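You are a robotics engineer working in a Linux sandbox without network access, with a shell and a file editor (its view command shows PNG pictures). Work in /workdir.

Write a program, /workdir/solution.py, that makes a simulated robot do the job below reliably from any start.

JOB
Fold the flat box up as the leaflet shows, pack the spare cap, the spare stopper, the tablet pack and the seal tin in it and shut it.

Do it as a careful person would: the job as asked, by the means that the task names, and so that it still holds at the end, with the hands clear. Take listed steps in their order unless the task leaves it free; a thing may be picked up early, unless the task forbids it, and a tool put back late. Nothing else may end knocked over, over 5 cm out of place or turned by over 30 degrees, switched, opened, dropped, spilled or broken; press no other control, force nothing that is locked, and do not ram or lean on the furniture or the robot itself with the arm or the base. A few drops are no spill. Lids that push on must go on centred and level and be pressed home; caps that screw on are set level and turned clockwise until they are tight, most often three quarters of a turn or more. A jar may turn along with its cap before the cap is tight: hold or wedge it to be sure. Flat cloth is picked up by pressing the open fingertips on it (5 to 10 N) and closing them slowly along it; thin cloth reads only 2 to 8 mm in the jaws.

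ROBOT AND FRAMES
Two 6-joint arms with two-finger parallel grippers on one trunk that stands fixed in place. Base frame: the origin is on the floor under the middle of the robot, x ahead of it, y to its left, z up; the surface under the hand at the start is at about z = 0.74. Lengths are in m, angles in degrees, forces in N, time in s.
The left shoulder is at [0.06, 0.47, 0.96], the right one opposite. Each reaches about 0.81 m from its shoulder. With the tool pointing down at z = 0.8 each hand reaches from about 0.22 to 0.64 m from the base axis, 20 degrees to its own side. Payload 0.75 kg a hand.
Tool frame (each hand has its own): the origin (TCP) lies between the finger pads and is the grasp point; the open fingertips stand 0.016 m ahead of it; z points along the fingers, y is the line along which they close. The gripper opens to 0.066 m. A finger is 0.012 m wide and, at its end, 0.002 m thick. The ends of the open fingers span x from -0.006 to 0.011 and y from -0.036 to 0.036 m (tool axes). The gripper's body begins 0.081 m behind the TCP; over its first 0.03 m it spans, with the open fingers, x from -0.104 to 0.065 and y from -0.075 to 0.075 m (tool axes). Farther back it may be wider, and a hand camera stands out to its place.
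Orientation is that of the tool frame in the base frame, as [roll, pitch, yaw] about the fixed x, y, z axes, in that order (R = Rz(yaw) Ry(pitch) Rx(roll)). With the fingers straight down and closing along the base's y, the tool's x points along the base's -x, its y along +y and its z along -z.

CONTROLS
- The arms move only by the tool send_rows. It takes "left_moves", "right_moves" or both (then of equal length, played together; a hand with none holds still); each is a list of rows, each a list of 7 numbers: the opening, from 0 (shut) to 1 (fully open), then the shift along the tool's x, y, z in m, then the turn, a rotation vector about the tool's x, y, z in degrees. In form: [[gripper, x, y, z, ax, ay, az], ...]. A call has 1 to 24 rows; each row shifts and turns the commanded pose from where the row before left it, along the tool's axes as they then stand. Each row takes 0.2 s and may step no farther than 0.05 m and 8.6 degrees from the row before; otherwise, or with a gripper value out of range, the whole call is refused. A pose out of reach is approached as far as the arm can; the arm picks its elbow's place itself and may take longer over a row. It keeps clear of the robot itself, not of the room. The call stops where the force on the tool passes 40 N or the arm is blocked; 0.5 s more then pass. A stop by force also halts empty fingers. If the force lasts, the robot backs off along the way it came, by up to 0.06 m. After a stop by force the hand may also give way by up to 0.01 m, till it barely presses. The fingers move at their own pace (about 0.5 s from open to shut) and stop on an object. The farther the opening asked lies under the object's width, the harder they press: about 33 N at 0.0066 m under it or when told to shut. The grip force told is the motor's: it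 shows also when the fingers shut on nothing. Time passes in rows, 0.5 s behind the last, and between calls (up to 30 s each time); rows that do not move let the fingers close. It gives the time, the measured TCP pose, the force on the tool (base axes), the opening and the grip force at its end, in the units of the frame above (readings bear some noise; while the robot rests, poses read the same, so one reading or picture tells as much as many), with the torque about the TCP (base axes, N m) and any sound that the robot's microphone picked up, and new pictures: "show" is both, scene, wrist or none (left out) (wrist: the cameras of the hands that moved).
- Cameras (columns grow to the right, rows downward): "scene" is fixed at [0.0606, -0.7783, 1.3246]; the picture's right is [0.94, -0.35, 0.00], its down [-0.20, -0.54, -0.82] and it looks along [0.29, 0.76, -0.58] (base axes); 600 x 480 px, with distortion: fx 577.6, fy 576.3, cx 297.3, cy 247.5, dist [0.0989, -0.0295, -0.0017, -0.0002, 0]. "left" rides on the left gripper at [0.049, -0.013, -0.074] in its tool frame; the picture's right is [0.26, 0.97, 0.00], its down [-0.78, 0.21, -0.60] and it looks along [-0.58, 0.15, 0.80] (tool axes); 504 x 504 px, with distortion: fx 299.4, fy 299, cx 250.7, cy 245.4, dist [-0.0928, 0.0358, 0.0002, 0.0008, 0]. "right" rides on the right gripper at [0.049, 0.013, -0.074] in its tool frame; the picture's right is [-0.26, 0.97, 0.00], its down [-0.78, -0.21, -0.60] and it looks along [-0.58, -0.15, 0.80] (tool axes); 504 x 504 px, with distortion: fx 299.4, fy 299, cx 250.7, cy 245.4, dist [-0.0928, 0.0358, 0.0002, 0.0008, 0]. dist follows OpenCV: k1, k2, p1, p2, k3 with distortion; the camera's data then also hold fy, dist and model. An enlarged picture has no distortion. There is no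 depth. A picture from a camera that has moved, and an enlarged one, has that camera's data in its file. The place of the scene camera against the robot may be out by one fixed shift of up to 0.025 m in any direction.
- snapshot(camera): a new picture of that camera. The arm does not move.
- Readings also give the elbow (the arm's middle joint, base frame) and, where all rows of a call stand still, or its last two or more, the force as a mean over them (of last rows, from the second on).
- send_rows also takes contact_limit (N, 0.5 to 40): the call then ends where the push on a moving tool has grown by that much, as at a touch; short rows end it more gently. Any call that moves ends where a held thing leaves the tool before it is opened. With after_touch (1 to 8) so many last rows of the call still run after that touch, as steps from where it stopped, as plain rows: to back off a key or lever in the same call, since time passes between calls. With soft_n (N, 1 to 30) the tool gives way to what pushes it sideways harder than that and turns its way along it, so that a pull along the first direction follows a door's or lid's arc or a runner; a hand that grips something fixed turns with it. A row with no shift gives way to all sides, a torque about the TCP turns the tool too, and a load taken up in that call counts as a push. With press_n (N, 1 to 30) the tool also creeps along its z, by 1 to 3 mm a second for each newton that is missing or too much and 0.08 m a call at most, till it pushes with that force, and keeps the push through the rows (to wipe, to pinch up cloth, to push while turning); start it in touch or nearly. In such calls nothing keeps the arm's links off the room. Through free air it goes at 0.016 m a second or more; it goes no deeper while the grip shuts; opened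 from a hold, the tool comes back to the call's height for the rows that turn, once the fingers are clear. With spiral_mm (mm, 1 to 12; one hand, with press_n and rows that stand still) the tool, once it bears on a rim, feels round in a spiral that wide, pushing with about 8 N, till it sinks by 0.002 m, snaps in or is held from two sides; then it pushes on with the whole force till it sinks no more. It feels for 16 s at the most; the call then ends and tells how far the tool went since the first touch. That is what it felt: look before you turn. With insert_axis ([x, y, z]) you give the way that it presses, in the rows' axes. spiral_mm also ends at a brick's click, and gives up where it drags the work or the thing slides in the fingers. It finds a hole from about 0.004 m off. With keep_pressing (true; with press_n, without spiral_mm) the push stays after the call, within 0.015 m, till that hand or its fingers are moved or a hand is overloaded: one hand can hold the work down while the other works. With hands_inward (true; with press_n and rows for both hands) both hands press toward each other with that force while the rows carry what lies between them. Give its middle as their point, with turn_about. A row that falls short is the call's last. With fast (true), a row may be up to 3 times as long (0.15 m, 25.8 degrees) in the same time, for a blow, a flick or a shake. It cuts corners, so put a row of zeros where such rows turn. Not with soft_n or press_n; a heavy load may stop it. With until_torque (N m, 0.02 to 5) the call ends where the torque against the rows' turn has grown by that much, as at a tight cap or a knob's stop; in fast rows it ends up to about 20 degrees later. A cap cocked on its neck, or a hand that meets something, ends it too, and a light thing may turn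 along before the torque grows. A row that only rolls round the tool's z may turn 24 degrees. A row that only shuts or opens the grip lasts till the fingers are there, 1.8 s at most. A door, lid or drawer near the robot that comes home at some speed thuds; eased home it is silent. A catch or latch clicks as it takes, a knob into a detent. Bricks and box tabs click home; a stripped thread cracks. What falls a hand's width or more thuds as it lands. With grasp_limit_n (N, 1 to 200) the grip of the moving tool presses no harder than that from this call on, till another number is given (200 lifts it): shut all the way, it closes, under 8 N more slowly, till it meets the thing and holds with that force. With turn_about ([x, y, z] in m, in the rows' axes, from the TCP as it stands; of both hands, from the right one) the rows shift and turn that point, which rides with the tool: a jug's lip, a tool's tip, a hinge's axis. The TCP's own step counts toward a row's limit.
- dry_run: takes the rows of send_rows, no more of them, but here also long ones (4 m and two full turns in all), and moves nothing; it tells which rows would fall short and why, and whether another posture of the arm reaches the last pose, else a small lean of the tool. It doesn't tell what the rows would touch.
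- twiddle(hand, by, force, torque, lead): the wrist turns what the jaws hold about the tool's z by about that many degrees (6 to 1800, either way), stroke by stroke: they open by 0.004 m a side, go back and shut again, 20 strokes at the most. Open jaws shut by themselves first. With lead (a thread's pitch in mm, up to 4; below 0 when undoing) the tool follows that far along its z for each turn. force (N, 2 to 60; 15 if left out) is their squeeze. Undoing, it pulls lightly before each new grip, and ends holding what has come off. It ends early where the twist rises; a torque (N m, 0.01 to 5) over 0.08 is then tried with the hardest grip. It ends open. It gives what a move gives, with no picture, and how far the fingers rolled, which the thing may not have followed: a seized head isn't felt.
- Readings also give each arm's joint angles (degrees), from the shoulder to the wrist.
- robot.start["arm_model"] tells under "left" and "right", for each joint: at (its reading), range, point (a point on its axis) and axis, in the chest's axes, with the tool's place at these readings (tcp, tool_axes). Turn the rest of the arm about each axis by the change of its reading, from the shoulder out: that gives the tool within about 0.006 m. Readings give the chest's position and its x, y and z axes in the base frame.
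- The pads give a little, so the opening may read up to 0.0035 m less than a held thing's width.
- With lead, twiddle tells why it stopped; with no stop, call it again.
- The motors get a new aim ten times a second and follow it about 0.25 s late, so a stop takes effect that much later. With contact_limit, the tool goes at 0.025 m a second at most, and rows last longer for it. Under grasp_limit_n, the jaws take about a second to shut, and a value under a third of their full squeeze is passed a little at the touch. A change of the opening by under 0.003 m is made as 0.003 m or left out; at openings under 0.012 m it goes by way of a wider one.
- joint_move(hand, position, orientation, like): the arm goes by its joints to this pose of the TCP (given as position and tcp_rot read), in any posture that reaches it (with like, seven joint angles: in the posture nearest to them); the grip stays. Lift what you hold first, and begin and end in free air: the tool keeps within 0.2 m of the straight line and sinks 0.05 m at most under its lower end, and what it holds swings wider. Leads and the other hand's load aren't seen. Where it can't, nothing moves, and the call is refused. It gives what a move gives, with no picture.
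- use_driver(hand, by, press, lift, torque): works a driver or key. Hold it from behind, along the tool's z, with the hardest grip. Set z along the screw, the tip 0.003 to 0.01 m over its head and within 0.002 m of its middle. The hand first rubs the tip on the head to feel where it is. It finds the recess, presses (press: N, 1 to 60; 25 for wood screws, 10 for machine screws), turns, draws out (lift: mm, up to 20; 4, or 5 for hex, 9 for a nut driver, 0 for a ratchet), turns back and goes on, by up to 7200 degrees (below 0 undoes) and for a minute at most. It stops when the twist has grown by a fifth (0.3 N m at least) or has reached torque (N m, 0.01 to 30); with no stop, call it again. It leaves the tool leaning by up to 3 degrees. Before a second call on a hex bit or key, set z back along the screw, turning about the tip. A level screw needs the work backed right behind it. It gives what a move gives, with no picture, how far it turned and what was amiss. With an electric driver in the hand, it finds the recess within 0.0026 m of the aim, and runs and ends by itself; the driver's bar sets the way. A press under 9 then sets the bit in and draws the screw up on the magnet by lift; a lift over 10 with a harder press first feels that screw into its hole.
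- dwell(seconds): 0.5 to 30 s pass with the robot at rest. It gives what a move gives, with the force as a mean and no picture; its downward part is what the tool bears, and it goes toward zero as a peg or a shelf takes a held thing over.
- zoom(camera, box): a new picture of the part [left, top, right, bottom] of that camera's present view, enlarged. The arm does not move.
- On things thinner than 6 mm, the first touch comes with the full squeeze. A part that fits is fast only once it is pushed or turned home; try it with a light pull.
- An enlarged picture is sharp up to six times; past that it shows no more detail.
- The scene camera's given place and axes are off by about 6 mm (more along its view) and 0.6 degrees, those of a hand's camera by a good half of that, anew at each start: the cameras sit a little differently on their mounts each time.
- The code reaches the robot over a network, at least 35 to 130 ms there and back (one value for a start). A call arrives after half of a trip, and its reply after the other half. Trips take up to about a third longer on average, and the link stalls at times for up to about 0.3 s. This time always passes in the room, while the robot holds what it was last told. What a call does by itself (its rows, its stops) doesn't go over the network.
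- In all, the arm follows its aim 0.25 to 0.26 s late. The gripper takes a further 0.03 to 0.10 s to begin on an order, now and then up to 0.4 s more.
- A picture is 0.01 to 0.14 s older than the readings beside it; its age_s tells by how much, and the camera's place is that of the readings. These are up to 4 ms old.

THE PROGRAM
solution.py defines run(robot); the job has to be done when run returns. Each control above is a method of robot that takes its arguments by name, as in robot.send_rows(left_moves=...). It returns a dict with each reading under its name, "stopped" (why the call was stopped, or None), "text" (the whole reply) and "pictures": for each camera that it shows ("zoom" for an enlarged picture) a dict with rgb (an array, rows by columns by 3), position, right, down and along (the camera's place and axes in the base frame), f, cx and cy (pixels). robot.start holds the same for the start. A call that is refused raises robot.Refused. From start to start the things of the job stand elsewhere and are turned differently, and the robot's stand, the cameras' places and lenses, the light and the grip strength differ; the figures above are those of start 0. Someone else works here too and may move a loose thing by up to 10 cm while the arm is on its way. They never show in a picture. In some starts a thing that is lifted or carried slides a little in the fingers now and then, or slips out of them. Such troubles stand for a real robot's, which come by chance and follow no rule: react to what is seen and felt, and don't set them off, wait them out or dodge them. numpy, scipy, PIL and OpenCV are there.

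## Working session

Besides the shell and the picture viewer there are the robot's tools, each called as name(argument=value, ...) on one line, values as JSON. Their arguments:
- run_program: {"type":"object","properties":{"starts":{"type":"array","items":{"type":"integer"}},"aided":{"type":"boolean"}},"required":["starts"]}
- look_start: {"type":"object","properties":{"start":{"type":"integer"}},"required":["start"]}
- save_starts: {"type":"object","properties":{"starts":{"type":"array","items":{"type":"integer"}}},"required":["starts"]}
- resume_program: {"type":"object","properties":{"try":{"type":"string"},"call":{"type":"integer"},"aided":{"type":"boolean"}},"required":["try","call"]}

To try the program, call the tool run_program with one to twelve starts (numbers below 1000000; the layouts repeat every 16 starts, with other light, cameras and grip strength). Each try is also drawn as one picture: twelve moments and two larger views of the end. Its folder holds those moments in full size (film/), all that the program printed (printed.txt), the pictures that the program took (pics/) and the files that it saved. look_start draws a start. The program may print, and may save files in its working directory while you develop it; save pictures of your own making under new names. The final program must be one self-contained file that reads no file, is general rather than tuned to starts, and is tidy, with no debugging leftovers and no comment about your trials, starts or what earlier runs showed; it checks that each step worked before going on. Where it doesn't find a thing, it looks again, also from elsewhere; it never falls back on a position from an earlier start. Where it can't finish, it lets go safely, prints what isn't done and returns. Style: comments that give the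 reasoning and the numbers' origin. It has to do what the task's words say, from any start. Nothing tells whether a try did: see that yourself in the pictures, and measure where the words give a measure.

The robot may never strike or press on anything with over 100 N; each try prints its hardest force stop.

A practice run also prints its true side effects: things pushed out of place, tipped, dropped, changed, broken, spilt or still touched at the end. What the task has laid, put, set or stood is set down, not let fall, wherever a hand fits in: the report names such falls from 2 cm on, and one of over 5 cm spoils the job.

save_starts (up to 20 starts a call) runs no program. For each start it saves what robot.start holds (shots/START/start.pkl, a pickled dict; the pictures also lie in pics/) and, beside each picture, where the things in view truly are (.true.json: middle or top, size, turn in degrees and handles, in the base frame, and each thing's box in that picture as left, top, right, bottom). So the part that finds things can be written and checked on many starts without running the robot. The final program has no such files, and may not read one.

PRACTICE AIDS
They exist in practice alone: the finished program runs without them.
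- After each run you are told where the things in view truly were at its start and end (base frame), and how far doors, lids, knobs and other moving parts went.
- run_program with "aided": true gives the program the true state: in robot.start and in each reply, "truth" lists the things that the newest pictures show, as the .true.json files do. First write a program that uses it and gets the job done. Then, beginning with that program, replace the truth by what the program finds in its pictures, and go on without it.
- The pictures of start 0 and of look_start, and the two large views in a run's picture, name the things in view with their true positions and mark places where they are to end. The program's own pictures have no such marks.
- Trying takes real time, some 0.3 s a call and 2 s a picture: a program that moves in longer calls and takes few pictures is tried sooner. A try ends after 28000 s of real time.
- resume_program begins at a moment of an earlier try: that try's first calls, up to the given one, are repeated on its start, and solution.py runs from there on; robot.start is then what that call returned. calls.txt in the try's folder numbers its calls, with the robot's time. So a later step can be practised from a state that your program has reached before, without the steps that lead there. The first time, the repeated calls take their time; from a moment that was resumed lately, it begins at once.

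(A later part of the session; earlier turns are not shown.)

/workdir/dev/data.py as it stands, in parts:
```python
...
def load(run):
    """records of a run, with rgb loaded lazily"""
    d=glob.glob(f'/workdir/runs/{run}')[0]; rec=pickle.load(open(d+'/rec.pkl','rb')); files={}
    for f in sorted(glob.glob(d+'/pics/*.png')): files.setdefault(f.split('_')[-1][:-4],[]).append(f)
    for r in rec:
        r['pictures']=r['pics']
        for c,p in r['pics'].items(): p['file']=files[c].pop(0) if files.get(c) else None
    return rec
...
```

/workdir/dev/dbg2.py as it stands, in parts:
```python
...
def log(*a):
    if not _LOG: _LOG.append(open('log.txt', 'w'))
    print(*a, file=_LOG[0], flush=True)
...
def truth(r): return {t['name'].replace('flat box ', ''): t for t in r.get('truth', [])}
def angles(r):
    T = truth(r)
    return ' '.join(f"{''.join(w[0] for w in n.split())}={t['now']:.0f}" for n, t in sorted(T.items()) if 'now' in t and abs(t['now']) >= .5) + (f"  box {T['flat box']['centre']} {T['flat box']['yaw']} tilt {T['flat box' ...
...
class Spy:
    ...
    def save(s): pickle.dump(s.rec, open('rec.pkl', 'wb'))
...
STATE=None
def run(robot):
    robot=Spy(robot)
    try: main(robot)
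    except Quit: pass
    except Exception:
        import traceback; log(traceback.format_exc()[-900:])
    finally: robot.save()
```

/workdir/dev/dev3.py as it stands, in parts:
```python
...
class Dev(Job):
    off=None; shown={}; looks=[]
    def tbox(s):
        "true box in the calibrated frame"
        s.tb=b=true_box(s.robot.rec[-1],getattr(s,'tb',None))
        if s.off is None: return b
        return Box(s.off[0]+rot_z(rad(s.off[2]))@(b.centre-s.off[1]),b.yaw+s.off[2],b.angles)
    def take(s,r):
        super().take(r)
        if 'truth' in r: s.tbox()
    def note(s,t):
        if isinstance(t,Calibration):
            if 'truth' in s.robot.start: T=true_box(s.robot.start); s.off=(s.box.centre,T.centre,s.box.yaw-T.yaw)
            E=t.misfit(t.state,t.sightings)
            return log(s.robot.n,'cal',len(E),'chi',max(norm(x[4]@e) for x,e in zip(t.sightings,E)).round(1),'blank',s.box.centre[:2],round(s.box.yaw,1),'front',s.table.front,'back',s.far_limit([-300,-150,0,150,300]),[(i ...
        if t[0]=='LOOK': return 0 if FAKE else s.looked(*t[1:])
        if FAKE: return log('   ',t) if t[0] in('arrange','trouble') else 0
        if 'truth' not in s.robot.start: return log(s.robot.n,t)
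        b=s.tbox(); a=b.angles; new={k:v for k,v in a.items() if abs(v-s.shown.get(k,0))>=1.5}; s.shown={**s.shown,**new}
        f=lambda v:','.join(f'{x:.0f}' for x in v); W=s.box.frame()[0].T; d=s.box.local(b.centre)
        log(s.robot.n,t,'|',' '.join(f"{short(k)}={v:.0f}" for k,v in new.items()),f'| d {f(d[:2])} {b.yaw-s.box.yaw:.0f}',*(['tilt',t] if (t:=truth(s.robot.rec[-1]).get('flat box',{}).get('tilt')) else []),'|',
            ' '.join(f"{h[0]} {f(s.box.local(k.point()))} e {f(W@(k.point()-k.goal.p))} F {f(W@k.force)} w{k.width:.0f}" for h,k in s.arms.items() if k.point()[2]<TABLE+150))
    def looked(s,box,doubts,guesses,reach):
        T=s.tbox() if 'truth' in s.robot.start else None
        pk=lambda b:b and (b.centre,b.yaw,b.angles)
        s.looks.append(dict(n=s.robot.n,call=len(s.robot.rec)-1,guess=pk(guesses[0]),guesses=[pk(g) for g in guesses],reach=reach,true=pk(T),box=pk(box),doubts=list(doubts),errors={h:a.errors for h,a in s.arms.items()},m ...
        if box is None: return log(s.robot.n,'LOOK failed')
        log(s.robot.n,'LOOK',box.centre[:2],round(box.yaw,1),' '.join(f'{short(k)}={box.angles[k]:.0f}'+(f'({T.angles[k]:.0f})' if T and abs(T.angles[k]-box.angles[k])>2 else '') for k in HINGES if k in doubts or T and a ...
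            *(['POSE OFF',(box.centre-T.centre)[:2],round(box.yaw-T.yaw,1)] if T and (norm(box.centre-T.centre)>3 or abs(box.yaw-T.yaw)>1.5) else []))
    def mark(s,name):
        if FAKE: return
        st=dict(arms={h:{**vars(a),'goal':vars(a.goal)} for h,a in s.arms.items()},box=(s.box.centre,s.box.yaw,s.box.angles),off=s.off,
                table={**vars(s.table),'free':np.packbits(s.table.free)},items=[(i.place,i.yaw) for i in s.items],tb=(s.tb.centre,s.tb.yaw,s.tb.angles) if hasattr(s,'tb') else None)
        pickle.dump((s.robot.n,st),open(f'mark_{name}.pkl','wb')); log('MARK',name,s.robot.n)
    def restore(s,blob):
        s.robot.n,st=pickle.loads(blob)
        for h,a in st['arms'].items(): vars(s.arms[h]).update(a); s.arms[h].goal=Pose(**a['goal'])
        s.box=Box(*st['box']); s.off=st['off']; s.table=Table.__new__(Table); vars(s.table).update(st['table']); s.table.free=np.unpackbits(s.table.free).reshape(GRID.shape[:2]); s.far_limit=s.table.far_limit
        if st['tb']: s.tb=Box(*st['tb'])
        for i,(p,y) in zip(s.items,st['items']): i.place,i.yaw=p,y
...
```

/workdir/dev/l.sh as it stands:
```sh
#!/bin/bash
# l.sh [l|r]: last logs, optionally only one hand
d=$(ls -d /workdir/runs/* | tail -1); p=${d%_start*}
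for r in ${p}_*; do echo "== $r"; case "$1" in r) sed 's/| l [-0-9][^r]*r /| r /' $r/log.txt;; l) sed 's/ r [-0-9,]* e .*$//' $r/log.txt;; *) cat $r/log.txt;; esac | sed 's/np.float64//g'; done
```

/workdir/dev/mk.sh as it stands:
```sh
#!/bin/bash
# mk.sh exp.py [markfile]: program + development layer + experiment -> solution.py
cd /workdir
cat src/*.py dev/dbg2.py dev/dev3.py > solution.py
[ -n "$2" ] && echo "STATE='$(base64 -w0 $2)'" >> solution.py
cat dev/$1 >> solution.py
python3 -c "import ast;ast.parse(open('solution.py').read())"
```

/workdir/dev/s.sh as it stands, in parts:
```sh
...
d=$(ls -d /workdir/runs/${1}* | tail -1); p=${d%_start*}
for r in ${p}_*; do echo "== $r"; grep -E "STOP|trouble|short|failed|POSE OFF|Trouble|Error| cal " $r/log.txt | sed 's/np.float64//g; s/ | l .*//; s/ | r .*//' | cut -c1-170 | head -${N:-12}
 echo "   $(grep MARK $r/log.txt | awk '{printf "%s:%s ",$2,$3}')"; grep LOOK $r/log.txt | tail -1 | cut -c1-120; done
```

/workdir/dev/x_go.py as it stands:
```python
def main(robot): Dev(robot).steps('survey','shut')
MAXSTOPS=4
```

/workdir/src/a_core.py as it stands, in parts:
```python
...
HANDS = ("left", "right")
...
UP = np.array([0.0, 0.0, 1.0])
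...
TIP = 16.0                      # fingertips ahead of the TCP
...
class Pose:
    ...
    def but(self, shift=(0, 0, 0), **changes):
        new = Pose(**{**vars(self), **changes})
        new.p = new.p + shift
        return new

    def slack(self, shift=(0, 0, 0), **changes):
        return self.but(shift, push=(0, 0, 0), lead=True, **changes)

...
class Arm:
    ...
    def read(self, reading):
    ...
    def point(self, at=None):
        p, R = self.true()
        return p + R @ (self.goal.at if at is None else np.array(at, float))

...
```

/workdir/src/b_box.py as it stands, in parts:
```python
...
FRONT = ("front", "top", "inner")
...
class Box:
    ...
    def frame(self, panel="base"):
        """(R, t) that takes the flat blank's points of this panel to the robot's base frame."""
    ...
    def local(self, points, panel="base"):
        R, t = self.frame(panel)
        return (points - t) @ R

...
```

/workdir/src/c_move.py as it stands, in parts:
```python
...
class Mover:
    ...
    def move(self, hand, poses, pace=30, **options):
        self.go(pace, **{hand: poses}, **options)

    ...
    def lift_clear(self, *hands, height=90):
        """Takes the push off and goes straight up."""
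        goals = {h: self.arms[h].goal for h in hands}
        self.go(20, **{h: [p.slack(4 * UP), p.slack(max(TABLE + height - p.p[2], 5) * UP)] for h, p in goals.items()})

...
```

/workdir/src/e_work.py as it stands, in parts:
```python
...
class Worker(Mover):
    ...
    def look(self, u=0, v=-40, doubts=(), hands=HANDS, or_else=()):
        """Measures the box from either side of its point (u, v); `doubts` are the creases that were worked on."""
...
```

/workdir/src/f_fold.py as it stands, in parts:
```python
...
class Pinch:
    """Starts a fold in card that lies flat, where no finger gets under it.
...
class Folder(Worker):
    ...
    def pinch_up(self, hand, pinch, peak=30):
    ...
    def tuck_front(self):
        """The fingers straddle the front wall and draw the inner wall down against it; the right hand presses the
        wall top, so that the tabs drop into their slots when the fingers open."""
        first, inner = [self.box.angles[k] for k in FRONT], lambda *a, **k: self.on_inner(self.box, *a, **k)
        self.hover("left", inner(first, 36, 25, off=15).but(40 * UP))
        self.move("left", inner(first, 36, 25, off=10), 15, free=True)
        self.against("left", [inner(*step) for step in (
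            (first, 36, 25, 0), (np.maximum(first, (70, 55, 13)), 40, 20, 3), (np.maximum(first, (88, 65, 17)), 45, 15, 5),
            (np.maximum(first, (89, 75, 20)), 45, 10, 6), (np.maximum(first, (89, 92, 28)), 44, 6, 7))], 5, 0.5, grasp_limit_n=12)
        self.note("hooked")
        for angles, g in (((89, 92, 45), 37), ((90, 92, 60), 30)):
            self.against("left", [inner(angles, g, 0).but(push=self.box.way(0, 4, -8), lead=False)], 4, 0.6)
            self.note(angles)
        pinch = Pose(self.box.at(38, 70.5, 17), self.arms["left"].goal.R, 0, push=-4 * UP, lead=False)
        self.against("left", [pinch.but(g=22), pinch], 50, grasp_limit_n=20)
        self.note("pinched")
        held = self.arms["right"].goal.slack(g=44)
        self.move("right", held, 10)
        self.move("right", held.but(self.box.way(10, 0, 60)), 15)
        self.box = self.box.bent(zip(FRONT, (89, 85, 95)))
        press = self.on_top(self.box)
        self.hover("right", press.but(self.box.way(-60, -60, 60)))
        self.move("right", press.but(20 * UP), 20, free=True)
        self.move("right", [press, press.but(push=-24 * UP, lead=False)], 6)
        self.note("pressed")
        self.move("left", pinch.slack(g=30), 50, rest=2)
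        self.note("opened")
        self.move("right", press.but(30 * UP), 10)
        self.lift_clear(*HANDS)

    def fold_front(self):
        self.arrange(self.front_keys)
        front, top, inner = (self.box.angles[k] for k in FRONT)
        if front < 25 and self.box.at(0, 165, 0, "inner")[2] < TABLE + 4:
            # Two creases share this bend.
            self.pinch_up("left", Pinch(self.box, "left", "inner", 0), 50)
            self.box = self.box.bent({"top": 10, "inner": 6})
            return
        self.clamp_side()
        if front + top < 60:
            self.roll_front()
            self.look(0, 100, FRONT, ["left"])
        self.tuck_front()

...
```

```bash
cd /workdir; sed 's/np.float64//g' runs/059_start3/log.txt | cut -c1-200 | head -20;  sed 's/np.float64//g' runs/059_start7/log.txt | cut -c1-220 | head -12
```

```text
== survey
58 cal 22 chi 1.1 blank [415.8 -91.9] -14.7 front 261.0 back [811. 679. 709. 760. 811.] [('ack', [413.0, -467.0]), ('tin', [641.0, -359.0]), ('cap', [319.0, 176.0]), ('per', [483.0, 232.0])]
MARK survey 58
== clear_table
64 ('spare stopper', 'gripped', 37.8, array([ 0.9, -0.9])) |  | d 0,0 0 | l -19,331,6 e -0,-1,-1 F -2,1,4 w38
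78 ('spare cap', 'gripped', 48.9, array([ 0.5, -0.6])) |  | d 0,0 0 | l -162,233,5 e -1,0,-2 F 3,-2,4 w49
93 ('tablet pack', 'gripped', 41.1, array([ 0.1, -3.1])) |  | d 0,0 0 | r 92,-362,5 e -0,1,-2 F 1,-0,5 w41
107 ('tablet pack', 'gripped', 41.0, array([ 1.8, -1.5])) |  | d 0,0 0 | r 84,-331,5 e -1,0,-2 F 1,0,4 w41
121 ('tablet pack', 'gripped', 41.0, array([ 0.4, -0.7])) |  | d 0,0 0 | r 85,-331,6 e 0,1,-1 F 1,-0,5 w41
135 ('tablet pack', 'gripped', 41.1, array([ 2.6, -1. ])) |  | d 0,0 0 | r 80,-332,6 e -2,0,-1 F 0,1,5 w41
Traceback (most recent call last):
  File "solution.py", line 1766, in run
    try: main(robot)
         ~~~~^^^^^^^
  File "solution.py", line 1819, in main
    def main(robot): Dev(robot).steps('survey','shut')
                     ~~~~~~~~~~~~~~~~^^^^^^^^^^^^^^^^^
  File "solution.py", line 1818, in steps
    log('==',name); getattr(s,name)(); s.mark(name)
                    ~~~~~~~~~~~~~~~^^
== survey
58 cal 22 chi 0.9 blank [259.2  49.9] 37.6 front 162.0 back [736. 811. 607. 565. 556.] [('ack', [306.0, -276.0]), ('tin', [462.0, -302.0]), ('cap', [296.0, 498.0]), ('per', [515.0, 411.0])]
MARK survey 58
== clear_table
98 ('trouble', 'the spare stopper could not be gripped') |  | d 0,0 0 | 
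143 ('trouble', 'the spare stopper could not be gripped') |  | d 0,0 0 | 
191 ('trouble', 'the spare stopper could not be gripped') |  | d 0,0 0 | 
238 ('trouble', 'the spare stopper could not be gripped') |  | d 0,0 0 | 
Traceback (most recent call last):
  File "solution.py", line 1766, in run
    try: main(robot)
         ~~~~^^^^^^^
```

```bash
cd /workdir; sed -n '/== front/,$p' runs/059_start0/log.txt | sed 's/np.float64//g' | cut -c1-210 | head -48
```

```text
== front
328 ('arrange', 8, 25, array([398.,  28.]), -13) | backEF=87 | d 0,1 0 | 
333 slid |  | d -8,-3 7 | l 5,-12,4 e -2,-1,-1 F -13,8,12 w30 r 12,-190,5 e 5,-2,0 F 7,7,12 w30
338 LOOK [390.1  25.9] -5.9 
344 ('squeezed', (-2.5), 0, array([ 2.2, -0.7]), 12.0) |  | d 0,1 -0 | l -0,112,2 e -0,2,-1 F -0,1,22 w59
347 ('peak', 0.0) | inner=3 | d 1,-7 -0 | l 1,105,-1 e 1,-2,-4 F -6,14,24 w40
352 LOOK [390.6  15.4] -6.0 front=2(-0) top=0 inner=1
357 clamped | sideN=92 | d -5,-2 0 | r -95,-15,5 e -8,-3,0 F -6,-10,27 w4
360 under |  | d -4,-1 0 | l 44,164,2 e 6,6,1 F -6,6,6 w36 r -96,-15,5 e -9,-3,0 F -5,-9,25 w2
363 rolled | front=90 top=68 inner=26 frontEN=90 sideF=86 frontEF=112 | d -3,-2 0 | l 39,36,47 e 1,0,1 F -5,4,10 w35 r -95,-14,5 e -8,-2,0 F -4,-5,22 w2
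367 LOOK [387.4  13.9] -6.3 front=49 top=39(36) inner=8(12) sideN=71(92) frontEN=84(90)
370 hooked | inner=64 frontEF=94 | d 1,1 0 | l 40,44,27 e 2,5,-3 F -8,4,6 w45 r -91,-12,5 e -7,-2,0 F -1,3,22 w2
371 (89, 92, 45) | front=87 top=79 inner=66 sideF=88 frontEF=89 | d 1,1 0 | l 40,51,21 e 2,7,-0 F -10,5,6 w39 r -91,-12,5 e -7,-2,0 F 1,5,22 w2
372 (90, 92, 60) | inner=73 | d 1,2 1 | l 40,53,18 e 2,2,2 F 2,-4,6 w30 r -91,-12,5 e -7,-2,0 F -0,5,23 w2
373 pinched | front=89 top=75 inner=95 | d 1,3 1 | l 39,72,15 e 1,2,-2 F 10,-6,2 w14 r -91,-12,5 e -7,-2,0 F -3,-3,20 w2
379 pressed | front=90 top=70 inner=110 sideN=88 | d -1,0 1 | l 37,72,15 e -1,1,-2 F 4,-2,1 w8 r -60,67,49 e -0,-2,-0 F 1,-3,22 w0
380 opened |  | d -1,0 1 | l 38,71,16 e -0,1,-1 F -0,0,-4 w30 r -60,67,49 e -0,-2,-0 F -0,-3,23 w0
385 LOOK [391.2  13.3] -6.3 front=51 top=41 inner=85(65) sideN=71(76)
390 clamped | front=52 top=42 inner=65 sideN=92 sideF=78 frontEF=84 | d -6,-2 0 | r -97,-16,5 e -10,-4,1 F -6,-9,25 w2
393 hooked | front=64 top=45 inner=78 sideF=92 frontEF=108 | d -3,-3 -1 | l 44,51,43 e 6,-13,31 F -18,3,28 w45 r -94,-16,5 e -7,-4,0 F 0,5,20 w2
394 (89, 92, 45) |  | d -3,-3 -1 | l 43,51,42 e 5,7,21 F -18,13,26 w38 r -94,-16,5 e -7,-4,0 F -3,-3,20 w2
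395 (90, 92, 60) |  | d -3,-3 -1 | l 44,53,42 e 6,2,26 F -10,5,36 w36 r -94,-16,5 e -7,-4,0 F -3,-1,18 w2
396 pinched | front=70 top=32 inner=90 | d -2,-4 -1 | l 45,67,42 e 7,-3,25 F -12,11,24 w34 r -94,-16,5 e -7,-4,0 F -5,-7,22 w2
402 pressed | front=73 sideN=88 | d 1,-4 -2 | l 48,66,42 e 10,-4,25 F 0,1,23 w31 r -60,68,48 e -0,-1,-1 F 0,-7,22 w0
403 opened | top=42 inner=79 | d 1,-4 -2 | l 48,66,42 e 10,-4,25 F 1,-0,14 w32 r -61,68,47 e -1,-1,-2 F -0,-4,22 w0
408 LOOK [387.8   9.1] -7.4 front=51 top=54(42) inner=94(65) sideN=71(77)
413 clamped | front=52 inner=65 sideN=92 sideF=77 frontEF=84 | d -6,-2 0 | r -97,-15,5 e -10,-3,0 F -7,-9,26 w4
416 hooked | front=4 top=39 frontEN=88 | d -3,-5 -2 | l 46,84,4 e 8,14,-8 F -8,2,4 w44 r -95,-15,5 e -8,-3,0 F -5,-2,26 w2
417 (89, 92, 45) | front=20 top=43 frontEF=112 | d -3,-5 -2 | l 48,74,5 e 10,30,-16 F -3,5,5 w37 r -95,-15,5 e -8,-3,0 F -2,-1,26 w2
418 (90, 92, 60) | top=56 frontEF=107 | d -2,-5 -2 | l 49,77,5 e 11,26,-11 F 0,2,11 w34 r -94,-15,5 e -7,-3,0 F -1,1,23 w2
419 pinched | top=58 inner=55 frontEF=97 | d -2,-6 -3 | l 49,93,8 e 11,23,-9 F 8,3,9 w28 r -94,-15,5 e -7,-3,0 F -5,-6,24 w2
   STOP 420 stopped in row 3 (right hand): the force on the tool passed its limit at 47 N (the readings are from after the
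420 ('trouble', 'stopped in row 3 (right hand): the force on the tool passed its limit at 47 N (the readings are from after the stop); the commanded pose is now the me') | front=26 top=53 inner=46 sideN=76 fron
428 LOOK [388.8   1.7] -11.0 front=30(25) top=2(42) inner=90(52)
433 clamped | front=22 top=42 inner=52 sideN=91 frontEF=84 | d -4,-1 0 | r -96,-15,5 e -9,-3,0 F -6,-10,28 w2
436 under |  | d -4,-0 0 | l 44,172,2 e 6,14,1 F -10,8,8 w36 r -96,-15,5 e -9,-3,0 F -3,-5,24 w2
439 rolled | frontEN=88 | d -4,1 1 | l 37,39,34 e -1,4,-12 F -7,3,3 w36 r -96,-15,5 e -9,-3,0 F -1,-1,23 w2
443 LOOK [384.4   5.9] -10.4 front=22 top=80(42) inner=7(52) sideN=77(92) frontEN=82(88)
446 hooked | front=14 top=49 inner=64 frontEF=79 | d 2,-4 -1 | l 52,70,20 e 14,31,-10 F -9,10,4 w44 r -90,-17,5 e -8,-2,0 F -1,3,24 w2
447 (89, 92, 45) | frontEF=71 | d 3,-4 -1 | l 52,76,16 e 14,32,-5 F -9,10,3 w37 r -90,-17,5 e -7,-3,0 F -4,-3,19 w2
448 (90, 92, 60) | front=9 frontEF=61 | d 3,-5 -2 | l 53,82,12 e 15,32,-4 F 2,4,5 w31 r -89,-17,5 e -7,-3,0 F -3,-4,21 w2
449 pinched | front=5 top=47 inner=44 frontEF=39 | d 4,-9 -4 | l 57,107,10 e 19,37,-7 F 11,5,-1 w4 r -89,-18,5 e -7,-4,0 F -3,-3,26 w2
   STOP 450 stopped in row 3 (right hand): the force on the tool passed its limit at 50 N (the readings are from after the
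450 ('trouble', 'stopped in row 3 (right hand): the force on the tool passed its limit at 50 N (the readings are from after the stop); the commanded pose is now the me') | inner=46 sideN=76 frontEN=85 sideF=76 
458 LOOK [389.1  -2.5] -14.1 front=14(17) top=82(32) inner=2(52) frontEF=73(63)
463 clamped | front=17 top=32 inner=52 sideN=91 sideF=74 frontEF=63 | d -3,-2 0 | r -95,-15,5 e -8,-3,0 F -4,-7,25 w2
466 hooked | front=80 top=45 inner=66 frontEN=89 sideF=92 frontEF=140 | d -2,-2 0 | l 43,40,43 e 5,1,14 F -15,8,22 w45 r -94,-14,5 e -7,-2,0 F -2,-3,20 w2
467 (89, 92, 45) | top=37 inner=73 | d -2,-2 0 | l 43,41,43 e 5,-3,22 F -15,5,23 w40 r -94,-14,5 e -7,-2,0 F -2,0,23 w2
```

```bash
cd /workdir; sed -n '/== front/,/== wings/p' runs/053_start4/log.txt | sed 's/np.float64//g' | cut -c1-200; for r in 025 026 027 028 029 030 031; do echo "-- $r"; tail -9 runs/${r}_start4/log.txt | cut -c1-170; done | tail -52
```

```text
== front
325 ('squeezed', (-2.6), 0, array([ 2.8, -0.2]), 12.6) | sideN=71 frontEN=88 backEN=89 sideF=70 frontEF=85 backEF=86 | d 0,1 1 | l -1,112,2 e -1,2,-0 F -3,4,26 w58
328 ('peak', 5.8) | top=11 inner=26 | d 2,-11 1 | l 1,104,1 e 1,-3,-2 F -7,17,26 w43
333 LOOK [413.4  25.9] 4.2 front=2(-0) top=0 inner=6(8)
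337 clamped | top=0 inner=8 sideN=92 | d -3,-2 0 | r -95,-14,5 e -8,-2,0 F -10,-13,25 w2
340 under |  | d -3,-1 0 | l 46,166,2 e 8,8,1 F -6,9,10 w36 r -94,-14,5 e -7,-2,0 F -6,-7,25 w2
343 rolled | front=90 top=68 inner=33 frontEN=90 sideF=88 frontEF=111 | d -2,-1 0 | l 36,36,44 e -2,1,-2 F -7,7,10 w36 r -93,-13,5 e -6,-1,0 F -7,-7,24 w2
347 LOOK [410.9  27.5] 4.3 front=52(50) top=38(36) inner=9(15) sideN=73(92) frontEN=87(90)
350 hooked | inner=69 sideF=87 frontEF=93 | d 1,-2 0 | l 38,44,25 e 0,6,-5 F -7,5,7 w45 r -90,-14,5 e -5,-1,0 F -3,-1,23 w2
351 (89, 92, 45) | front=88 top=76 inner=78 frontEF=89 | d 1,-2 1 | l 38,52,19 e 0,7,-2 F -7,7,5 w37 r -90,-14,5 e -5,-1,-0 F -0,2,20 w2
352 (90, 92, 60) | inner=81 | d 1,-1 1 | l 38,53,17 e -0,3,1 F 1,-4,7 w30 r -90,-14,5 e -5,-1,-0 F -1,2,21 w2
353 pinched | top=72 inner=99 | d 1,0 1 | l 37,70,12 e -1,-1,-5 F 9,-9,0 w14 r -90,-14,5 e -5,-0,-0 F 0,1,23 w2
359 pressed | front=90 top=71 inner=110 sideN=88 | d 0,1 1 | l 37,73,12 e -1,2,-5 F 1,-2,1 w8 r -60,68,48 e -0,-1,-1 F 5,11,23 w0
   SOUND 360 heard click, click
360 opened | top=83 inner=96 sideF=89 | d 0,1 1 | l 37,73,12 e -1,2,-5 F 6,-6,-5 w31 r -60,67,47 e -0,-2,-2 F 3,4,22 w0
365 LOOK [412.   29.6] 4.9 front=90 top=82 inner=95 frontEF=84(90)
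MARK front 365
== wings
143 end | front=52 top=42 inner=62 sideN=75 frontEN=87 sideF=78 frontEF=84 | box 412,46 5 t 0 | l -46,264,152 e 1,0,2 F 5,-5,-1 w66 r -107,-331,151 e 2,2,1 F 8,4,-2 w66
MARK front 143
-- 027
132 ((89, 92, 45), 37, -3, 5) | front=87 top=79 inner=65 frontEF=89 | box 403,42 5 t 0 | l 0,49,21 e 0,5,-1 F -5,5,6 w37 r -89,-13,3 e -6,-1,-2 F -1,1,21 w2
133 ((90, 92, 60), 30, -8, 3) | top=86 inner=73 sideF=89 | box 403,42 5 t 0 | l -1,55,14 e -1,4,-2 F -6,6,4 w30 r -89,-13,3 e -6,-1,-2 F -1,1,20 w2
134 ((90, 92, 75), 22, -8, 0) | front=89 inner=75 | box 403,43 6 t 0 | l -2,56,11 e -2,-3,-2 F 3,-5,10 w22 r -89,-13,3 e -6,-1,-2 F -5,-6,21 w2
135 ('pinched', 14, 12) | front=90 top=75 inner=92 frontEF=91 | box 403,43 6 t 0 | l -2,62,11 e -2,-4,-0 F 6,-9,10 w18 r -89,-13,3 e -6,-1,-2 F -6,-6,21 w2
136 ('pinched', 24, 12) |  | box 403,43 6 t 0 | l -2,61,11 e -2,-4,-0 F 1,-0,18 w18 r -89,-13,3 e -6,-1,-2 F -5,-6,20 w2
137 ('pinched', 24, 25) | top=70 inner=110 | box 404,42 6 t 0 | l -2,65,9 e -2,-1,-2 F -1,2,17 w9 r -89,-13,3 e -6,-1,-2 F -4,-5,19 w2
140 opened | inner=108 | box 404,42 5 t 0 | l -1,66,9 e -1,-0,-2 F -1,1,-4 w30 r -89,-13,3 e -6,-1,-2 F -2,-2,19 w2
146 end | front=52 top=45 inner=62 sideN=76 frontEN=87 sideF=78 frontEF=84 | box 412,46 5 t 0 | l -46,263,151 e 0,-0,1 F 4,-4,-1 w66 r -108,-332,151 e 2,1,1 F 7,3,-2 w64
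MARK front 146
-- 028
135 ((90, 92, 72), 26, 7, 9) | top=81 inner=86 sideF=88 | box 404,42 5 t 0 | l -0,58,14 e -0,1,1 F 5,-12,6 w27 r -89,-14,3 e -6,-1,-2 F 2,6,22 w2
138 ((90, 92, 82), 24, 9, 10) |  | box 403,44 6 t 0 | l -1,60,13 e -1,-2,2 F 7,-17,8 w26 r -88,-14,3 e -5,-1,-2 F -2,4,18 w2
139 ((90, 90, 90), 22, 10, 12) |  | box 403,46 8 t 0 | l -2,62,13 e -2,-4,2 F 6,-19,8 w24 r -88,-14,3 e -5,-1,-2 F -4,3,18 w2
141 ((90, 90, 90), 22, 13, 16) |  | box 403,47 8 t 0 | l -3,64,13 e -3,-2,1 F 2,-18,12 w25 r -88,-14,3 e -5,-1,-2 F -3,6,17 w2
142 waited | inner=88 | box 403,47 8 t 0 | l -3,64,13 e -3,-2,1 F 2,-18,12 w25 r -88,-14,3 e -5,-1,-2 F -3,6,17 w2
144 pinched | front=90 top=69 inner=109 | box 403,49 9 t 0 | l -3,71,12 e -3,5,1 F -6,9,10 w10 r -87,-14,3 e -4,-1,-2 F 2,2,21 w2
146 opened | front=86 top=64 inner=81 | box 404,49 9 t 0 | l -2,64,13 e -2,-2,2 F -3,2,-1 w40 r -87,-14,3 e -4,-1,-2 F 4,4,20 w2
147 waited |  | box 404,49 9 t 0 | l -2,64,13 e -2,-2,2 F -3,2,-1 w40 r -87,-14,3 e -4,-1,-2 F 4,4,20 w2
   STOP 149 stopped in row 5 (left hand): the force on the tool passed its limit at 40 N (the readings are from after the 
-- 029
136 unclamped | front=89 top=74 inner=97 sideN=88 | box 406,45 6 t 0 | l 41,73,17 e 3,2,-0 F 1,0,0 w14 r -78,-14,53 e -4,-2,-12 F -0,-1,-6 w44
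139 on top | top=70 inner=110 | box 405,42 6 t 0 | l 40,72,17 e 2,2,-0 F 5,-6,0 w8 r -67,67,48 e -1,0,0 F -5,-8,5 w10
140 8 |  | box 405,42 6 t 0 | l 40,72,17 e 2,2,-0 F 5,-5,0 w8 r -68,66,46 e -2,-1,-2 F 2,1,4 w10
141 16 |  | box 405,42 6 t 0 | l 40,72,17 e 2,2,-0 F 4,-6,0 w8 r -69,63,40 e -3,-4,-8 F 4,6,10 w9
142 24 |  | box 405,42 6 t 0 | l 40,72,17 e 2,2,-0 F 5,-4,1 w8 r -69,63,40 e -3,-4,-8 F 3,3,19 w8
145 opened | top=63 inner=91 | box 405,42 6 t 0 | l 38,69,18 e -0,-2,1 F -3,3,-2 w30 r -70,63,40 e -4,-4,-8 F 0,1,22 w9
146 released | front=87 top=61 inner=85 sideF=87 | box 404,46 8 t 0 | l 37,68,19 e -1,-2,2 F -3,2,-1 w30 r -67,66,75 e -1,-1,-3 F -0,0,-6 w10
150 end | front=52 top=44 inner=64 sideN=92 frontEN=85 sideF=78 frontEF=84 | box 405,43 4 t 0 | l -49,264,152 e 3,-0,2 F 7,-6,-1 w66 r -100,-333,152 e 3,-0,2 F 7,3,-1 w66
MARK latched 150
-- 030
    self.go(right=press.but(shift=20 * UP), pace=20, free=True)
    ~~~~~~~^^^^^^^^^^^^^^^^^^^^^^^^^^^^^^^^^^^^^^^^^^^^^^^^^^^^
  File "solution.py", line 263, in go
    paths = {h: self.straight(self.arms[h], t if isinstance(t, list) else [t], pace) for h, t in targets.items()}
                ~~~~~~~~~~~~~^^^^^^^^^^^^^^^^^^^^^^^^^^^^^^^^^^^^^^^^^^^^^^^^^^^^^^^
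  File "solution.py", line 216, in straight
    raise Trouble(f"the {arm.name} arm does not reach {step.p.round()} {deg(q).round()}")
<run_path>.Trouble: the right arm does not reach [334.  49. 806.] [ 58.  38.  87.  27.  28. 172.]

-- 031
141 on top |  | box 406,42 6 t 0 | l 40,72,17 e 2,1,0 F 1,-0,0 w8 r -60,71,50 e 0,2,1 F 0,1,3 w0
142 8 |  | box 406,42 6 t 0 | l 40,72,17 e 2,1,0 F 0,1,-0 w8 r -61,69,48 e -1,0,-1 F -1,-5,5 w0
143 16 |  | box 406,42 6 t 0 | l 40,72,17 e 2,1,0 F -0,1,-1 w8 r -61,69,48 e -1,0,-1 F 2,4,14 w0
144 24 | front=90 | box 406,42 6 t 0 | l 40,72,17 e 2,1,0 F 1,-1,-0 w8 r -61,69,48 e -1,-0,-1 F 4,7,21 w0
   SOUND 147 heard click, click
147 opened | top=83 inner=96 frontEF=90 | box 406,42 6 t 0 | l 39,71,18 e 1,1,1 F 2,-4,-2 w31 r -61,68,46 e -1,-1,-3 F 0,-0,21 w0
148 released |  | box 405,41 6 t 0 | l 40,70,18 e 2,-0,1 F 5,-6,-2 w31 r -61,70,75 e -1,1,-4 F -0,1,-6 w0
152 end |  | box 405,41 6 t 0 | l -47,265,151 e 4,0,1 F 6,-6,-0 w66 r -99,-330,151 e 5,3,1 F 7,4,-2 w66
MARK latched 152
```

```bash
cd /workdir; python3 - <<'E'
f='dev/dev3.py'
s=open(f).read()
s=s.replace("""        b=s.tbox(); a=b.angles; new=""","""        if s.table: s.mark(s.robot.n,True)
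        b=s.tbox(); a=b.angles; new=""")
s=s.replace("def mark(s,name):","def mark(s,name,quiet=False):")
s=s.replace("""        pickle.dump((s.robot.n,st),open(f'mark_{name}.pkl','wb')); log('MARK',name,s.robot.n)""","""        if quiet: s.marks[name]=pickle.dumps((s.robot.n,st)); return
        pickle.dump((s.robot.n,st),open(f'mark_{name}.pkl','wb')); log('MARK',name,s.robot.n)""")
s=s.replace("off=None; shown={}; looks=[]","off=None; shown={}; looks=[]; marks={}")
s=s.replace("""        if box is None: return log(s.robot.n,'LOOK failed')""","""        if box is None: return log(s.robot.n,'LOOK failed')
        old,s.box=s.box,box; s.mark(s.robot.n,True); s.box=old""")
s+='''    def fine(s,t,keys=FRONT):
        a=s.tbox().angles; s.note((t,)+tuple(round(a[k],1) for k in keys))
'''
open(f,'w').write(s)
f='dev/dbg2.py'
s=open(f).read()
s=s.replace("    finally: robot.save()","    finally: robot.save(); pickle.dump(Dev.marks,open('marks.pkl','wb'))").replace("traceback.format_exc()[-900:]","''.join(l for l in traceback.format_exc().splitlines(1) if '^^' not in l and '~~' not in l)[-420:]")
open(f,'w').write(s)
open('dev/ex.sh','w').write('''#!/bin/bash
# ex.sh run mark-or-call  < body of main(j): experiment from any note of a run
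cd /workdir; m=runs/$1/mark_$2.pkl
[ -f $m ] || { m=/tmp/mark.pkl; python3 -c "import pickle;open('$m','wb').write(pickle.load(open('runs/$1/marks.pkl','rb'))[$2])"; }
{ echo "MAXSTOPS=${MAXSTOPS:-0}"; echo "def main(robot):"; echo "    j=self=Dev(robot); j.restore(base64.b64decode(STATE))"; sed 's/^/    /'; } > dev/x_go.py
dev/mk.sh x_go.py $m; python3 -c "import pickle;print('resume $1 call',pickle.load(open('$m','rb'))[0])"
''')
E
chmod +x dev/ex.sh
python3 - <<'E'
f='/workdir/src/f_fold.py'
s=open(f).read()
a=s.index('        self.move("left", pinch.slack(g=30), 50, rest=2)'); b=s.index('    def fold_front(')
open('/tmp/tail.txt','w').write(s[a:b])
s=s[:a]+'''        self.fine("pressed")
        self.move("left", pinch.slack(g=30), 50, rest=2)
        self.fine("opened")
        for f in (29, 33, 15, 8, 24, 4, 24):
            self.move("right", press.but(push=-f * UP, lead=False), 6, rest=2)
            self.fine(f)
        self.move("right", press.but(30 * UP), 10)
        self.lift_clear(*HANDS)

'''+s[b:]
open(f,'w').write(s)
E
dev/ex.sh 059_start0 ears <<'E'
j.fold_front(); j.look(0,90,FRONT); j.fold_front(); j.look(0,90,FRONT)
E
```

```text
resume 059_start0 call 328
```

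resume_program(try="059_start0", call=328, aided=true)

```text
start 0: the program ran to its end; ended at 956 s after 38 calls; force stops 0; side effects: none; picture: runs/060_start0/film.png
truly, at the start (base frame, m): flat box middle [0.297, 0.01, 0.741], turned 176.0 degrees; spare cap middle [0.323, 0.334, 0.752], turned 43.0 degrees; flat box inside top [0.297, 0.009, 0.743], turned 176.0 degrees; spare stopper middle [0.47, 0.203, 0.753], turned -141.0 degrees; tablet pack middle [0.313, -0.411, 0.75], turned -31.0 degrees; seal tin middle [0.435, -0.381, 0.749], turned 35.0 degrees; flat box lid middle [0.285, -0.176, 0.741], turned to 0.0 degrees (shut 90.0, open 0.0); flat box back wall middle [0.291, -0.085, 0.741], turned to -0.0 degrees (shut 90.0, open 0.0); flat box left lid wing middle [0.388, -0.185, 0.741], turned to 0.0 degrees (shut 90.0, open 0.0); flat box front wall middle [0.304, 0.106, 0.741], turned to -0.0 degrees (shut 90.0, open 0.0); flat box left back ear middle [0.404, -0.092, 0.741], turned to 0.0 degrees (shut 90.0, open 0.0); flat box wall top middle [0.305, 0.131, 0.741], turned to -0.0 degrees (shut 90.0, open 0.0); flat box inner wall middle [0.307, 0.155, 0.741], turned to 0.0 degrees (shut 90.0, open 0.0); flat box left front ear middle [0.416, 0.1, 0.741], turned to -0.0 degrees (shut 90.0, open 0.0); flat box lid flap middle [0.279, -0.262, 0.741], turned to 0.0 degrees (shut 90.0, open 0.0); flat box left side middle [0.41, 0.003, 0.741], turned to 0.0 degrees (shut 90.0, open 0.0)
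truly, at the end (base frame, m): flat box middle [0.392, 0.014, 0.742], turned 174.0 degrees; spare cap middle [0.321, 0.432, 0.752], turned 57.0 degrees; flat box inside top [0.392, 0.012, 0.743], turned 174.0 degrees; spare stopper middle [0.469, 0.433, 0.753], turned -111.0 degrees; tablet pack middle [0.313, -0.411, 0.75], turned -31.0 degrees; seal tin middle [0.436, -0.434, 0.749], turned 20.0 degrees; flat box left back ear middle [0.46, -0.066, 0.77], turned to 86.8 degrees (shut 90.0, open 0.0); flat box right back ear middle [0.31, -0.052, 0.77], turned to 83.9 degrees (shut 90.0, open 0.0); flat box left side middle [0.49, 0.004, 0.762], turned to 71.0 degrees (shut 90.0, open 0.0); flat box right side middle [0.294, 0.023, 0.762], turned to 70.9 degrees (shut 90.0, open 0.0); flat box back wall middle [0.383, -0.082, 0.742], turned to 0.0 degrees (shut 90.0, open 0.0); flat box left front ear middle [0.472, 0.08, 0.771], turned to 83.9 degrees (shut 90.0, open 0.0); flat box right front ear middle [0.327, 0.093, 0.771], turned to 85.0 degrees (shut 90.0, open 0.0); flat box inner wall middle [0.407, 0.158, 0.742], turned to -0.3 degrees (shut 90.0, open 0.0); flat box wall top middle [0.404, 0.134, 0.742], turned to 0.4 degrees (shut 90.0, open 0.0); flat box front wall middle [0.402, 0.109, 0.742], turned to -0.0 degrees (shut 90.0, open 0.0)
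truly, parts that move: flat box lid turns from 90 (shut) to 0 (open) degrees: 0 at the start, 0 to 0 on the way, 0 at the end; flat box back wall turns from 90 (shut) to 0 (open) degrees: -0 at the start, -0 to 1.2 on the way, 0 at the end; flat box left lid wing turns from 90 (shut) to 0 (open) degrees: 0 at the start, 0 to 0.1 on the way, 0.1 at the end; flat box front wall turns from 90 (shut) to 0 (open) degrees: -0 at the start, -4.8 to 0.1 on the way, -0 at the end; flat box left back ear turns from 90 (shut) to 0 (open) degrees: 0 at the start, -1.6 to 150.8 on the way, 86.8 at the end; flat box wall top turns from 90 (shut) to 0 (open) degrees: -0 at the start, -0.1 to 4.6 on the way, 0.4 at the end; flat box inner wall turns from 90 (shut) to 0 (open) degrees: 0 at the start, -0.4 to 4 on the way, -0.3 at the end; flat box left front ear turns from 90 (shut) to 0 (open) degrees: -0 at the start, -0.1 to 145.9 on the way, 83.9 at the end
```

```bash
cd /workdir; dev/l.sh | cut -c1-180
```

```text
== /workdir/runs/060_start0
328 ('arrange', 8, 25, array([398.,  28.]), -13) | sideN=71 frontEN=85 backEN=84 sideF=71 frontEF=84 backEF=87 | d 0,1 0 | 
333 slid |  | d -9,-2 8 | l 5,-11,4 e -2,-0,-1 F -13,7,11 w30 r 12,-190,5 e 5,-3,0 F 7,7,11 w30
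338 LOOK [389.  27.] -5.6 
344 ('squeezed', (-2.5), 0, array([ 2.4, -0.4]), 12.7) | top=2 | d 0,2 1 | l -1,112,2 e -1,2,-1 F -5,2,21 w58
347 ('peak', 0.1) |  | d 1,-3 1 | l 1,104,-1 e 1,-3,-4 F -5,12,22 w41
352 LOOK [389.8  20.8] -5.7 front=2 top=0 inner=0
358 ('squeezed', (-2.5), 0, array([ 2.3, -0.6]), 12.8) |  | d 0,0 -0 | l -1,111,2 e -1,1,-1 F -5,4,24 w60
361 ('peak', 0.0) |  | d 1,-3 1 | l -0,101,-0 e -0,-4,-3 F -7,14,26 w43
366 LOOK [390.5  15.9] -5.7 front=2 top=0 inner=0
```

```bash
cd /workdir; sed -n '/== sides/,/== ears/p' runs/059_start0/log.txt runs/059_start10/log.txt | grep -E "squeezed|peak|arrange|LOOK" | sed 's/np.float64//g' | cut -c1-150;  sed -n '/== front/,$p' runs/059_start10/log.txt | sed 's/np.float64//g' | cut -c1-150 | head -16
cat >> dev/dev3.py <<'E'
    def stepwise(s,keys=FRONT,when=lambda poses,pace:True):
        "from now on each pose of a move is a call of its own, and is logged"
        move=s.move
        def split(hand,poses,pace=30,**o):
            if not isinstance(poses,list) or not when(poses,pace): return move(hand,poses,pace,**o)
            for p in poses:
                move(hand,p,pace,**{**o,'rest':0}); a=s.arms[hand]; b=s.tbox(); f=lambda v:','.join(f'{x:.1f}' for x in v)
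                log(s.robot.n,'   ',f([b.angles[k] for k in keys]),'tips',f(b.local(a.point((0,-a.width/2,TIP)))[1:]),'|',f(b.local(a.point((0,a.width/2,TIP)))[1:]),f'w {a.width:.1f}/{p.g:.1f} f',s.reading[hand+'_finger_force'],'F',f(b.frame()[0].T@a.force),'box',f(s.box.local(b.centre)[:2]),'tilt',truth(s.robot.rec[-1]).get('flat box',{}).get('tilt'))
        s.move=split
E
dev/ex.sh 060_start0 338 <<'E'
j.stepwise(when=lambda poses,pace:pace==50)
j.pinch_up("left", Pinch(j.box, "left", "inner", 0), 30)
E
```

```text
114 ('squeezed', (-2.7), 0, array([ 2.2, -0.8]), 12.6) |  | d 2,-0 -0 | l 81,31,2 e 2,1,-1 F 6,-6,27 w61
116 ('peak', 0.0) | sideF=10 | d 1,-0 -0 | l 69,31,0 e -6,1,-3 F 5,-1,27 w44
121 LOOK [294.6  12.4] -3.8 sideF=11
137 LOOK [294.   11.9] -3.6 sideF=77
137 ('arrange', -16, 24, array([397.,  33.]), -11) | sideF=77 | d 0,0 1 | 
148 LOOK [389.4  34. ] -7.0 
148 ('arrange', 11, 24, array([397.,  33.]), -11) |  | d 1,0 0 | 
158 LOOK [389.4  33.8] -7.4 
158 ('arrange', 12, 24, array([397.,  33.]), -11) |  | d 1,-0 0 | 
168 LOOK [391.7  32.9] -8.2 
174 ('squeezed', (-2.4), 0, array([ 2.4, -0.3]), 12.5) |  | d -0,0 0 | l -80,32,2 e -1,2,-1 F -4,3,22 w60
176 ('peak', 0.0) | sideN=7 | d 3,-0 0 | l -70,33,1 e 5,3,-2 F -10,2,21 w44
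181 LOOK [395.9  31.6] -8.5 sideN=8
199 LOOK [395.9  30.7] -8.7 sideN=76
118 ('arrange', -65, 25, array([396., 119.]), 0) |  | d 0,0 0 | 
129 LOOK [411.6 109.8] 1.8 
129 ('arrange', 6, 25, array([396., 119.]), 0) |  | d 1,-0 -0 | 
139 LOOK [396.8 119.9] 2.1 
145 ('squeezed', (-2.5), 0, array([ 2.1, -0.7]), 12.7) |  | d 1,1 -1 | l 80,30,2 e 1,0,-1 F 5,-4,25 w61
147 ('peak', 17.3) | sideF=31 | d 1,1 -1 | l 74,30,2 e -1,0,-1 F 13,-6,26 w58
152 LOOK [394.3 120.8] 2.9 sideF=11
168 LOOK [394.6 120.5] 3.1 sideF=77
168 ('arrange', -73, 25, array([493.,  46.]), -11) | sideF=78 | d -1,0 -1 | 
180 LOOK [466.7  57.3] -2.8 
180 ('arrange', -3, 25, array([493.,  46.]), -11) |  | d -0,1 0 | 
191 LOOK [483.8  45.7] -5.5 
197 ('squeezed', (-2.6), 0, array([ 2.2, -0.7]), 11.8) |  | d -1,0 -0 | l -80,32,2 e -1,2,-1 F -4,5,25 w59
199 ('peak', 0.1) | sideN=7 | d 3,-0 -0 | l -69,32,0 e 6,2,-3 F -8,1,21 w44
204 LOOK [489.5  43.9] -5.6 sideN=7
220 LOOK [489.2  42.5] -5.8 sideN=77
== front
337 ('arrange', 9, 25, array([464.,  37.]), 2) | backEF=86 | d -0,1 -0 | 
342 slid |  | d 5,3 -2 | l 4,-4,4 e -2,0,-1 F -12,6,12 w30 r 7,-183,5 e 1,-2,0 F -10,-6,10 w30
347 LOOK [469.2  38.5] 1.1 
353 ('squeezed', (-2.5), 0, array([ 2. , -0.9]), 12.4) |  | d -0,2 -1 | l -1,112,2 e -1,2,-1 F -5,6,24 w59
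356 ('peak', 0.1) |  | d 0,-2 0 | l -0,103,-1 e -0,-3,-4 F -7,16,24 w39
361 LOOK [473.2  30.1] 1.3 front=2(-0) top=0 inner=0 POSE OFF [ 2.5 -2.1] -0.2
361 ('arrange', 9, 25, array([464.,  37.]), 2) |  | d -2,2 0 | 
368 slid |  | d -0,3 -1 | l -2,-5,4 e 0,1,-1 F 11,-11,11 w29 r 0,-185,5 e 3,-2,-0 F 9,-1,12 w31
374 LOOK [463.5  40.3] 1.9 
380 ('squeezed', (-2.4), 0, array([ 2. , -0.8]), 13.9) |  | d 0,1 -0 | l -2,111,2 e -2,1,-1 F -6,5,24 w57
383 ('peak', 0.0) |  | d 0,-2 -0 | l -1,104,-1 e -1,-3,-4 F -9,18,26 w40
388 LOOK [467.   33.4] 1.9 front=2 top=0 inner=0
394 ('squeezed', (-2.4), 0, array([ 2. , -0.7]), 12.4) |  | d -2,3 -0 | l -3,112,2 e -3,2,-1 F -4,4,26 w60
397 ('peak', 0.2) |  | d -1,-1 -0 | l -2,100,-1 e -2,-6,-4 F -7,14,24 w42
402 LOOK [468.7  29.6] 2.0 front=2(-0) top=0 inner=0
resume 060_start0 call 338
```

resume_program(try="060_start0", call=338, aided=true)

```text
start 0: the program ran to its end; ended at 923 s after 24 calls; force stops 0; side effects: none; picture: runs/061_start0/film.png
truly, at the start (base frame, m): flat box middle [0.297, 0.01, 0.741], turned 176.0 degrees; spare cap middle [0.323, 0.334, 0.752], turned 43.0 degrees; flat box inside top [0.297, 0.009, 0.743], turned 176.0 degrees; spare stopper middle [0.47, 0.203, 0.753], turned -141.0 degrees; tablet pack middle [0.313, -0.411, 0.75], turned -31.0 degrees; seal tin middle [0.435, -0.381, 0.749], turned 35.0 degrees; flat box lid middle [0.285, -0.176, 0.741], turned to 0.0 degrees (shut 90.0, open 0.0); flat box back wall middle [0.291, -0.085, 0.741], turned to -0.0 degrees (shut 90.0, open 0.0); flat box left lid wing middle [0.388, -0.185, 0.741], turned to 0.0 degrees (shut 90.0, open 0.0); flat box front wall middle [0.304, 0.106, 0.741], turned to -0.0 degrees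 (shut 90.0, open 0.0); flat box left back ear middle [0.404, -0.092, 0.741], turned to 0.0 degrees (shut 90.0, open 0.0); flat box wall top middle [0.305, 0.131, 0.741], turned to -0.0 degrees (shut 90.0, open 0.0); flat box inner wall middle [0.307, 0.155, 0.741], turned to 0.0 degrees (shut 90.0, open 0.0); flat box left front ear middle [0.416, 0.1, 0.741], turned to -0.0 degrees (shut 90.0, open 0.0); flat box lid flap middle [0.279, -0.262, 0.741], turned to 0.0 degrees (shut 90.0, open 0.0); flat box left side middle [0.41, 0.003, 0.741], turned to 0.0 degrees (shut 90.0, open 0.0)
truly, at the end (base frame, m): flat box middle [0.392, 0.016, 0.742], turned 174.0 degrees; spare cap middle [0.321, 0.432, 0.752], turned 57.0 degrees; flat box inside top [0.392, 0.015, 0.743], turned 174.0 degrees; spare stopper middle [0.469, 0.433, 0.753], turned -111.0 degrees; tablet pack middle [0.313, -0.411, 0.75], turned -31.0 degrees; seal tin middle [0.436, -0.434, 0.749], turned 20.0 degrees; flat box inner wall middle [0.406, 0.161, 0.742], turned to -0.0 degrees (shut 90.0, open 0.0); flat box wall top middle [0.404, 0.136, 0.742], turned to 0.4 degrees (shut 90.0, open 0.0); flat box front wall middle [0.401, 0.112, 0.742], turned to -0.0 degrees (shut 90.0, open 0.0); flat box right front ear middle [0.327, 0.096, 0.771], turned to 85.1 degrees (shut 90.0, open 0.0); flat box left front ear middle [0.472, 0.082, 0.771], turned to 84.0 degrees (shut 90.0, open 0.0); flat box right side middle [0.294, 0.026, 0.762], turned to 70.9 degrees (shut 90.0, open 0.0); flat box left side middle [0.49, 0.006, 0.762], turned to 71.0 degrees (shut 90.0, open 0.0); flat box left back ear middle [0.46, -0.063, 0.77], turned to 87.0 degrees (shut 90.0, open 0.0); flat box lid middle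 [0.373, -0.169, 0.741], turned to 0.0 degrees (shut 90.0, open 0.0); flat box right back ear middle [0.309, -0.049, 0.77], turned to 84.1 degrees (shut 90.0, open 0.0)
truly, parts that move: flat box lid turns from 90 (shut) to 0 (open) degrees: 0 at the start, 0 to 0 on the way, 0 at the end; flat box back wall turns from 90 (shut) to 0 (open) degrees: -0 at the start, -0 to -0 on the way, -0 at the end; flat box left lid wing turns from 90 (shut) to 0 (open) degrees: 0 at the start, 0 to 0.1 on the way, 0.1 at the end; flat box front wall turns from 90 (shut) to 0 (open) degrees: -0 at the start, -0.1 to -0 on the way, -0 at the end; flat box left back ear turns from 90 (shut) to 0 (open) degrees: 0 at the start, 0 to 87.2 on the way, 87 at the end; flat box wall top turns from 90 (shut) to 0 (open) degrees: -0 at the start, -0 to 13.1 on the way, 0.4 at the end; flat box inner wall turns from 90 (shut) to 0 (open) degrees: 0 at the start, 0 to 13.2 on the way, -0 at the end; flat box left front ear turns from 90 (shut) to 0 (open) degrees: -0 at the start, -0 to 84.2 on the way, 84 at the end
```

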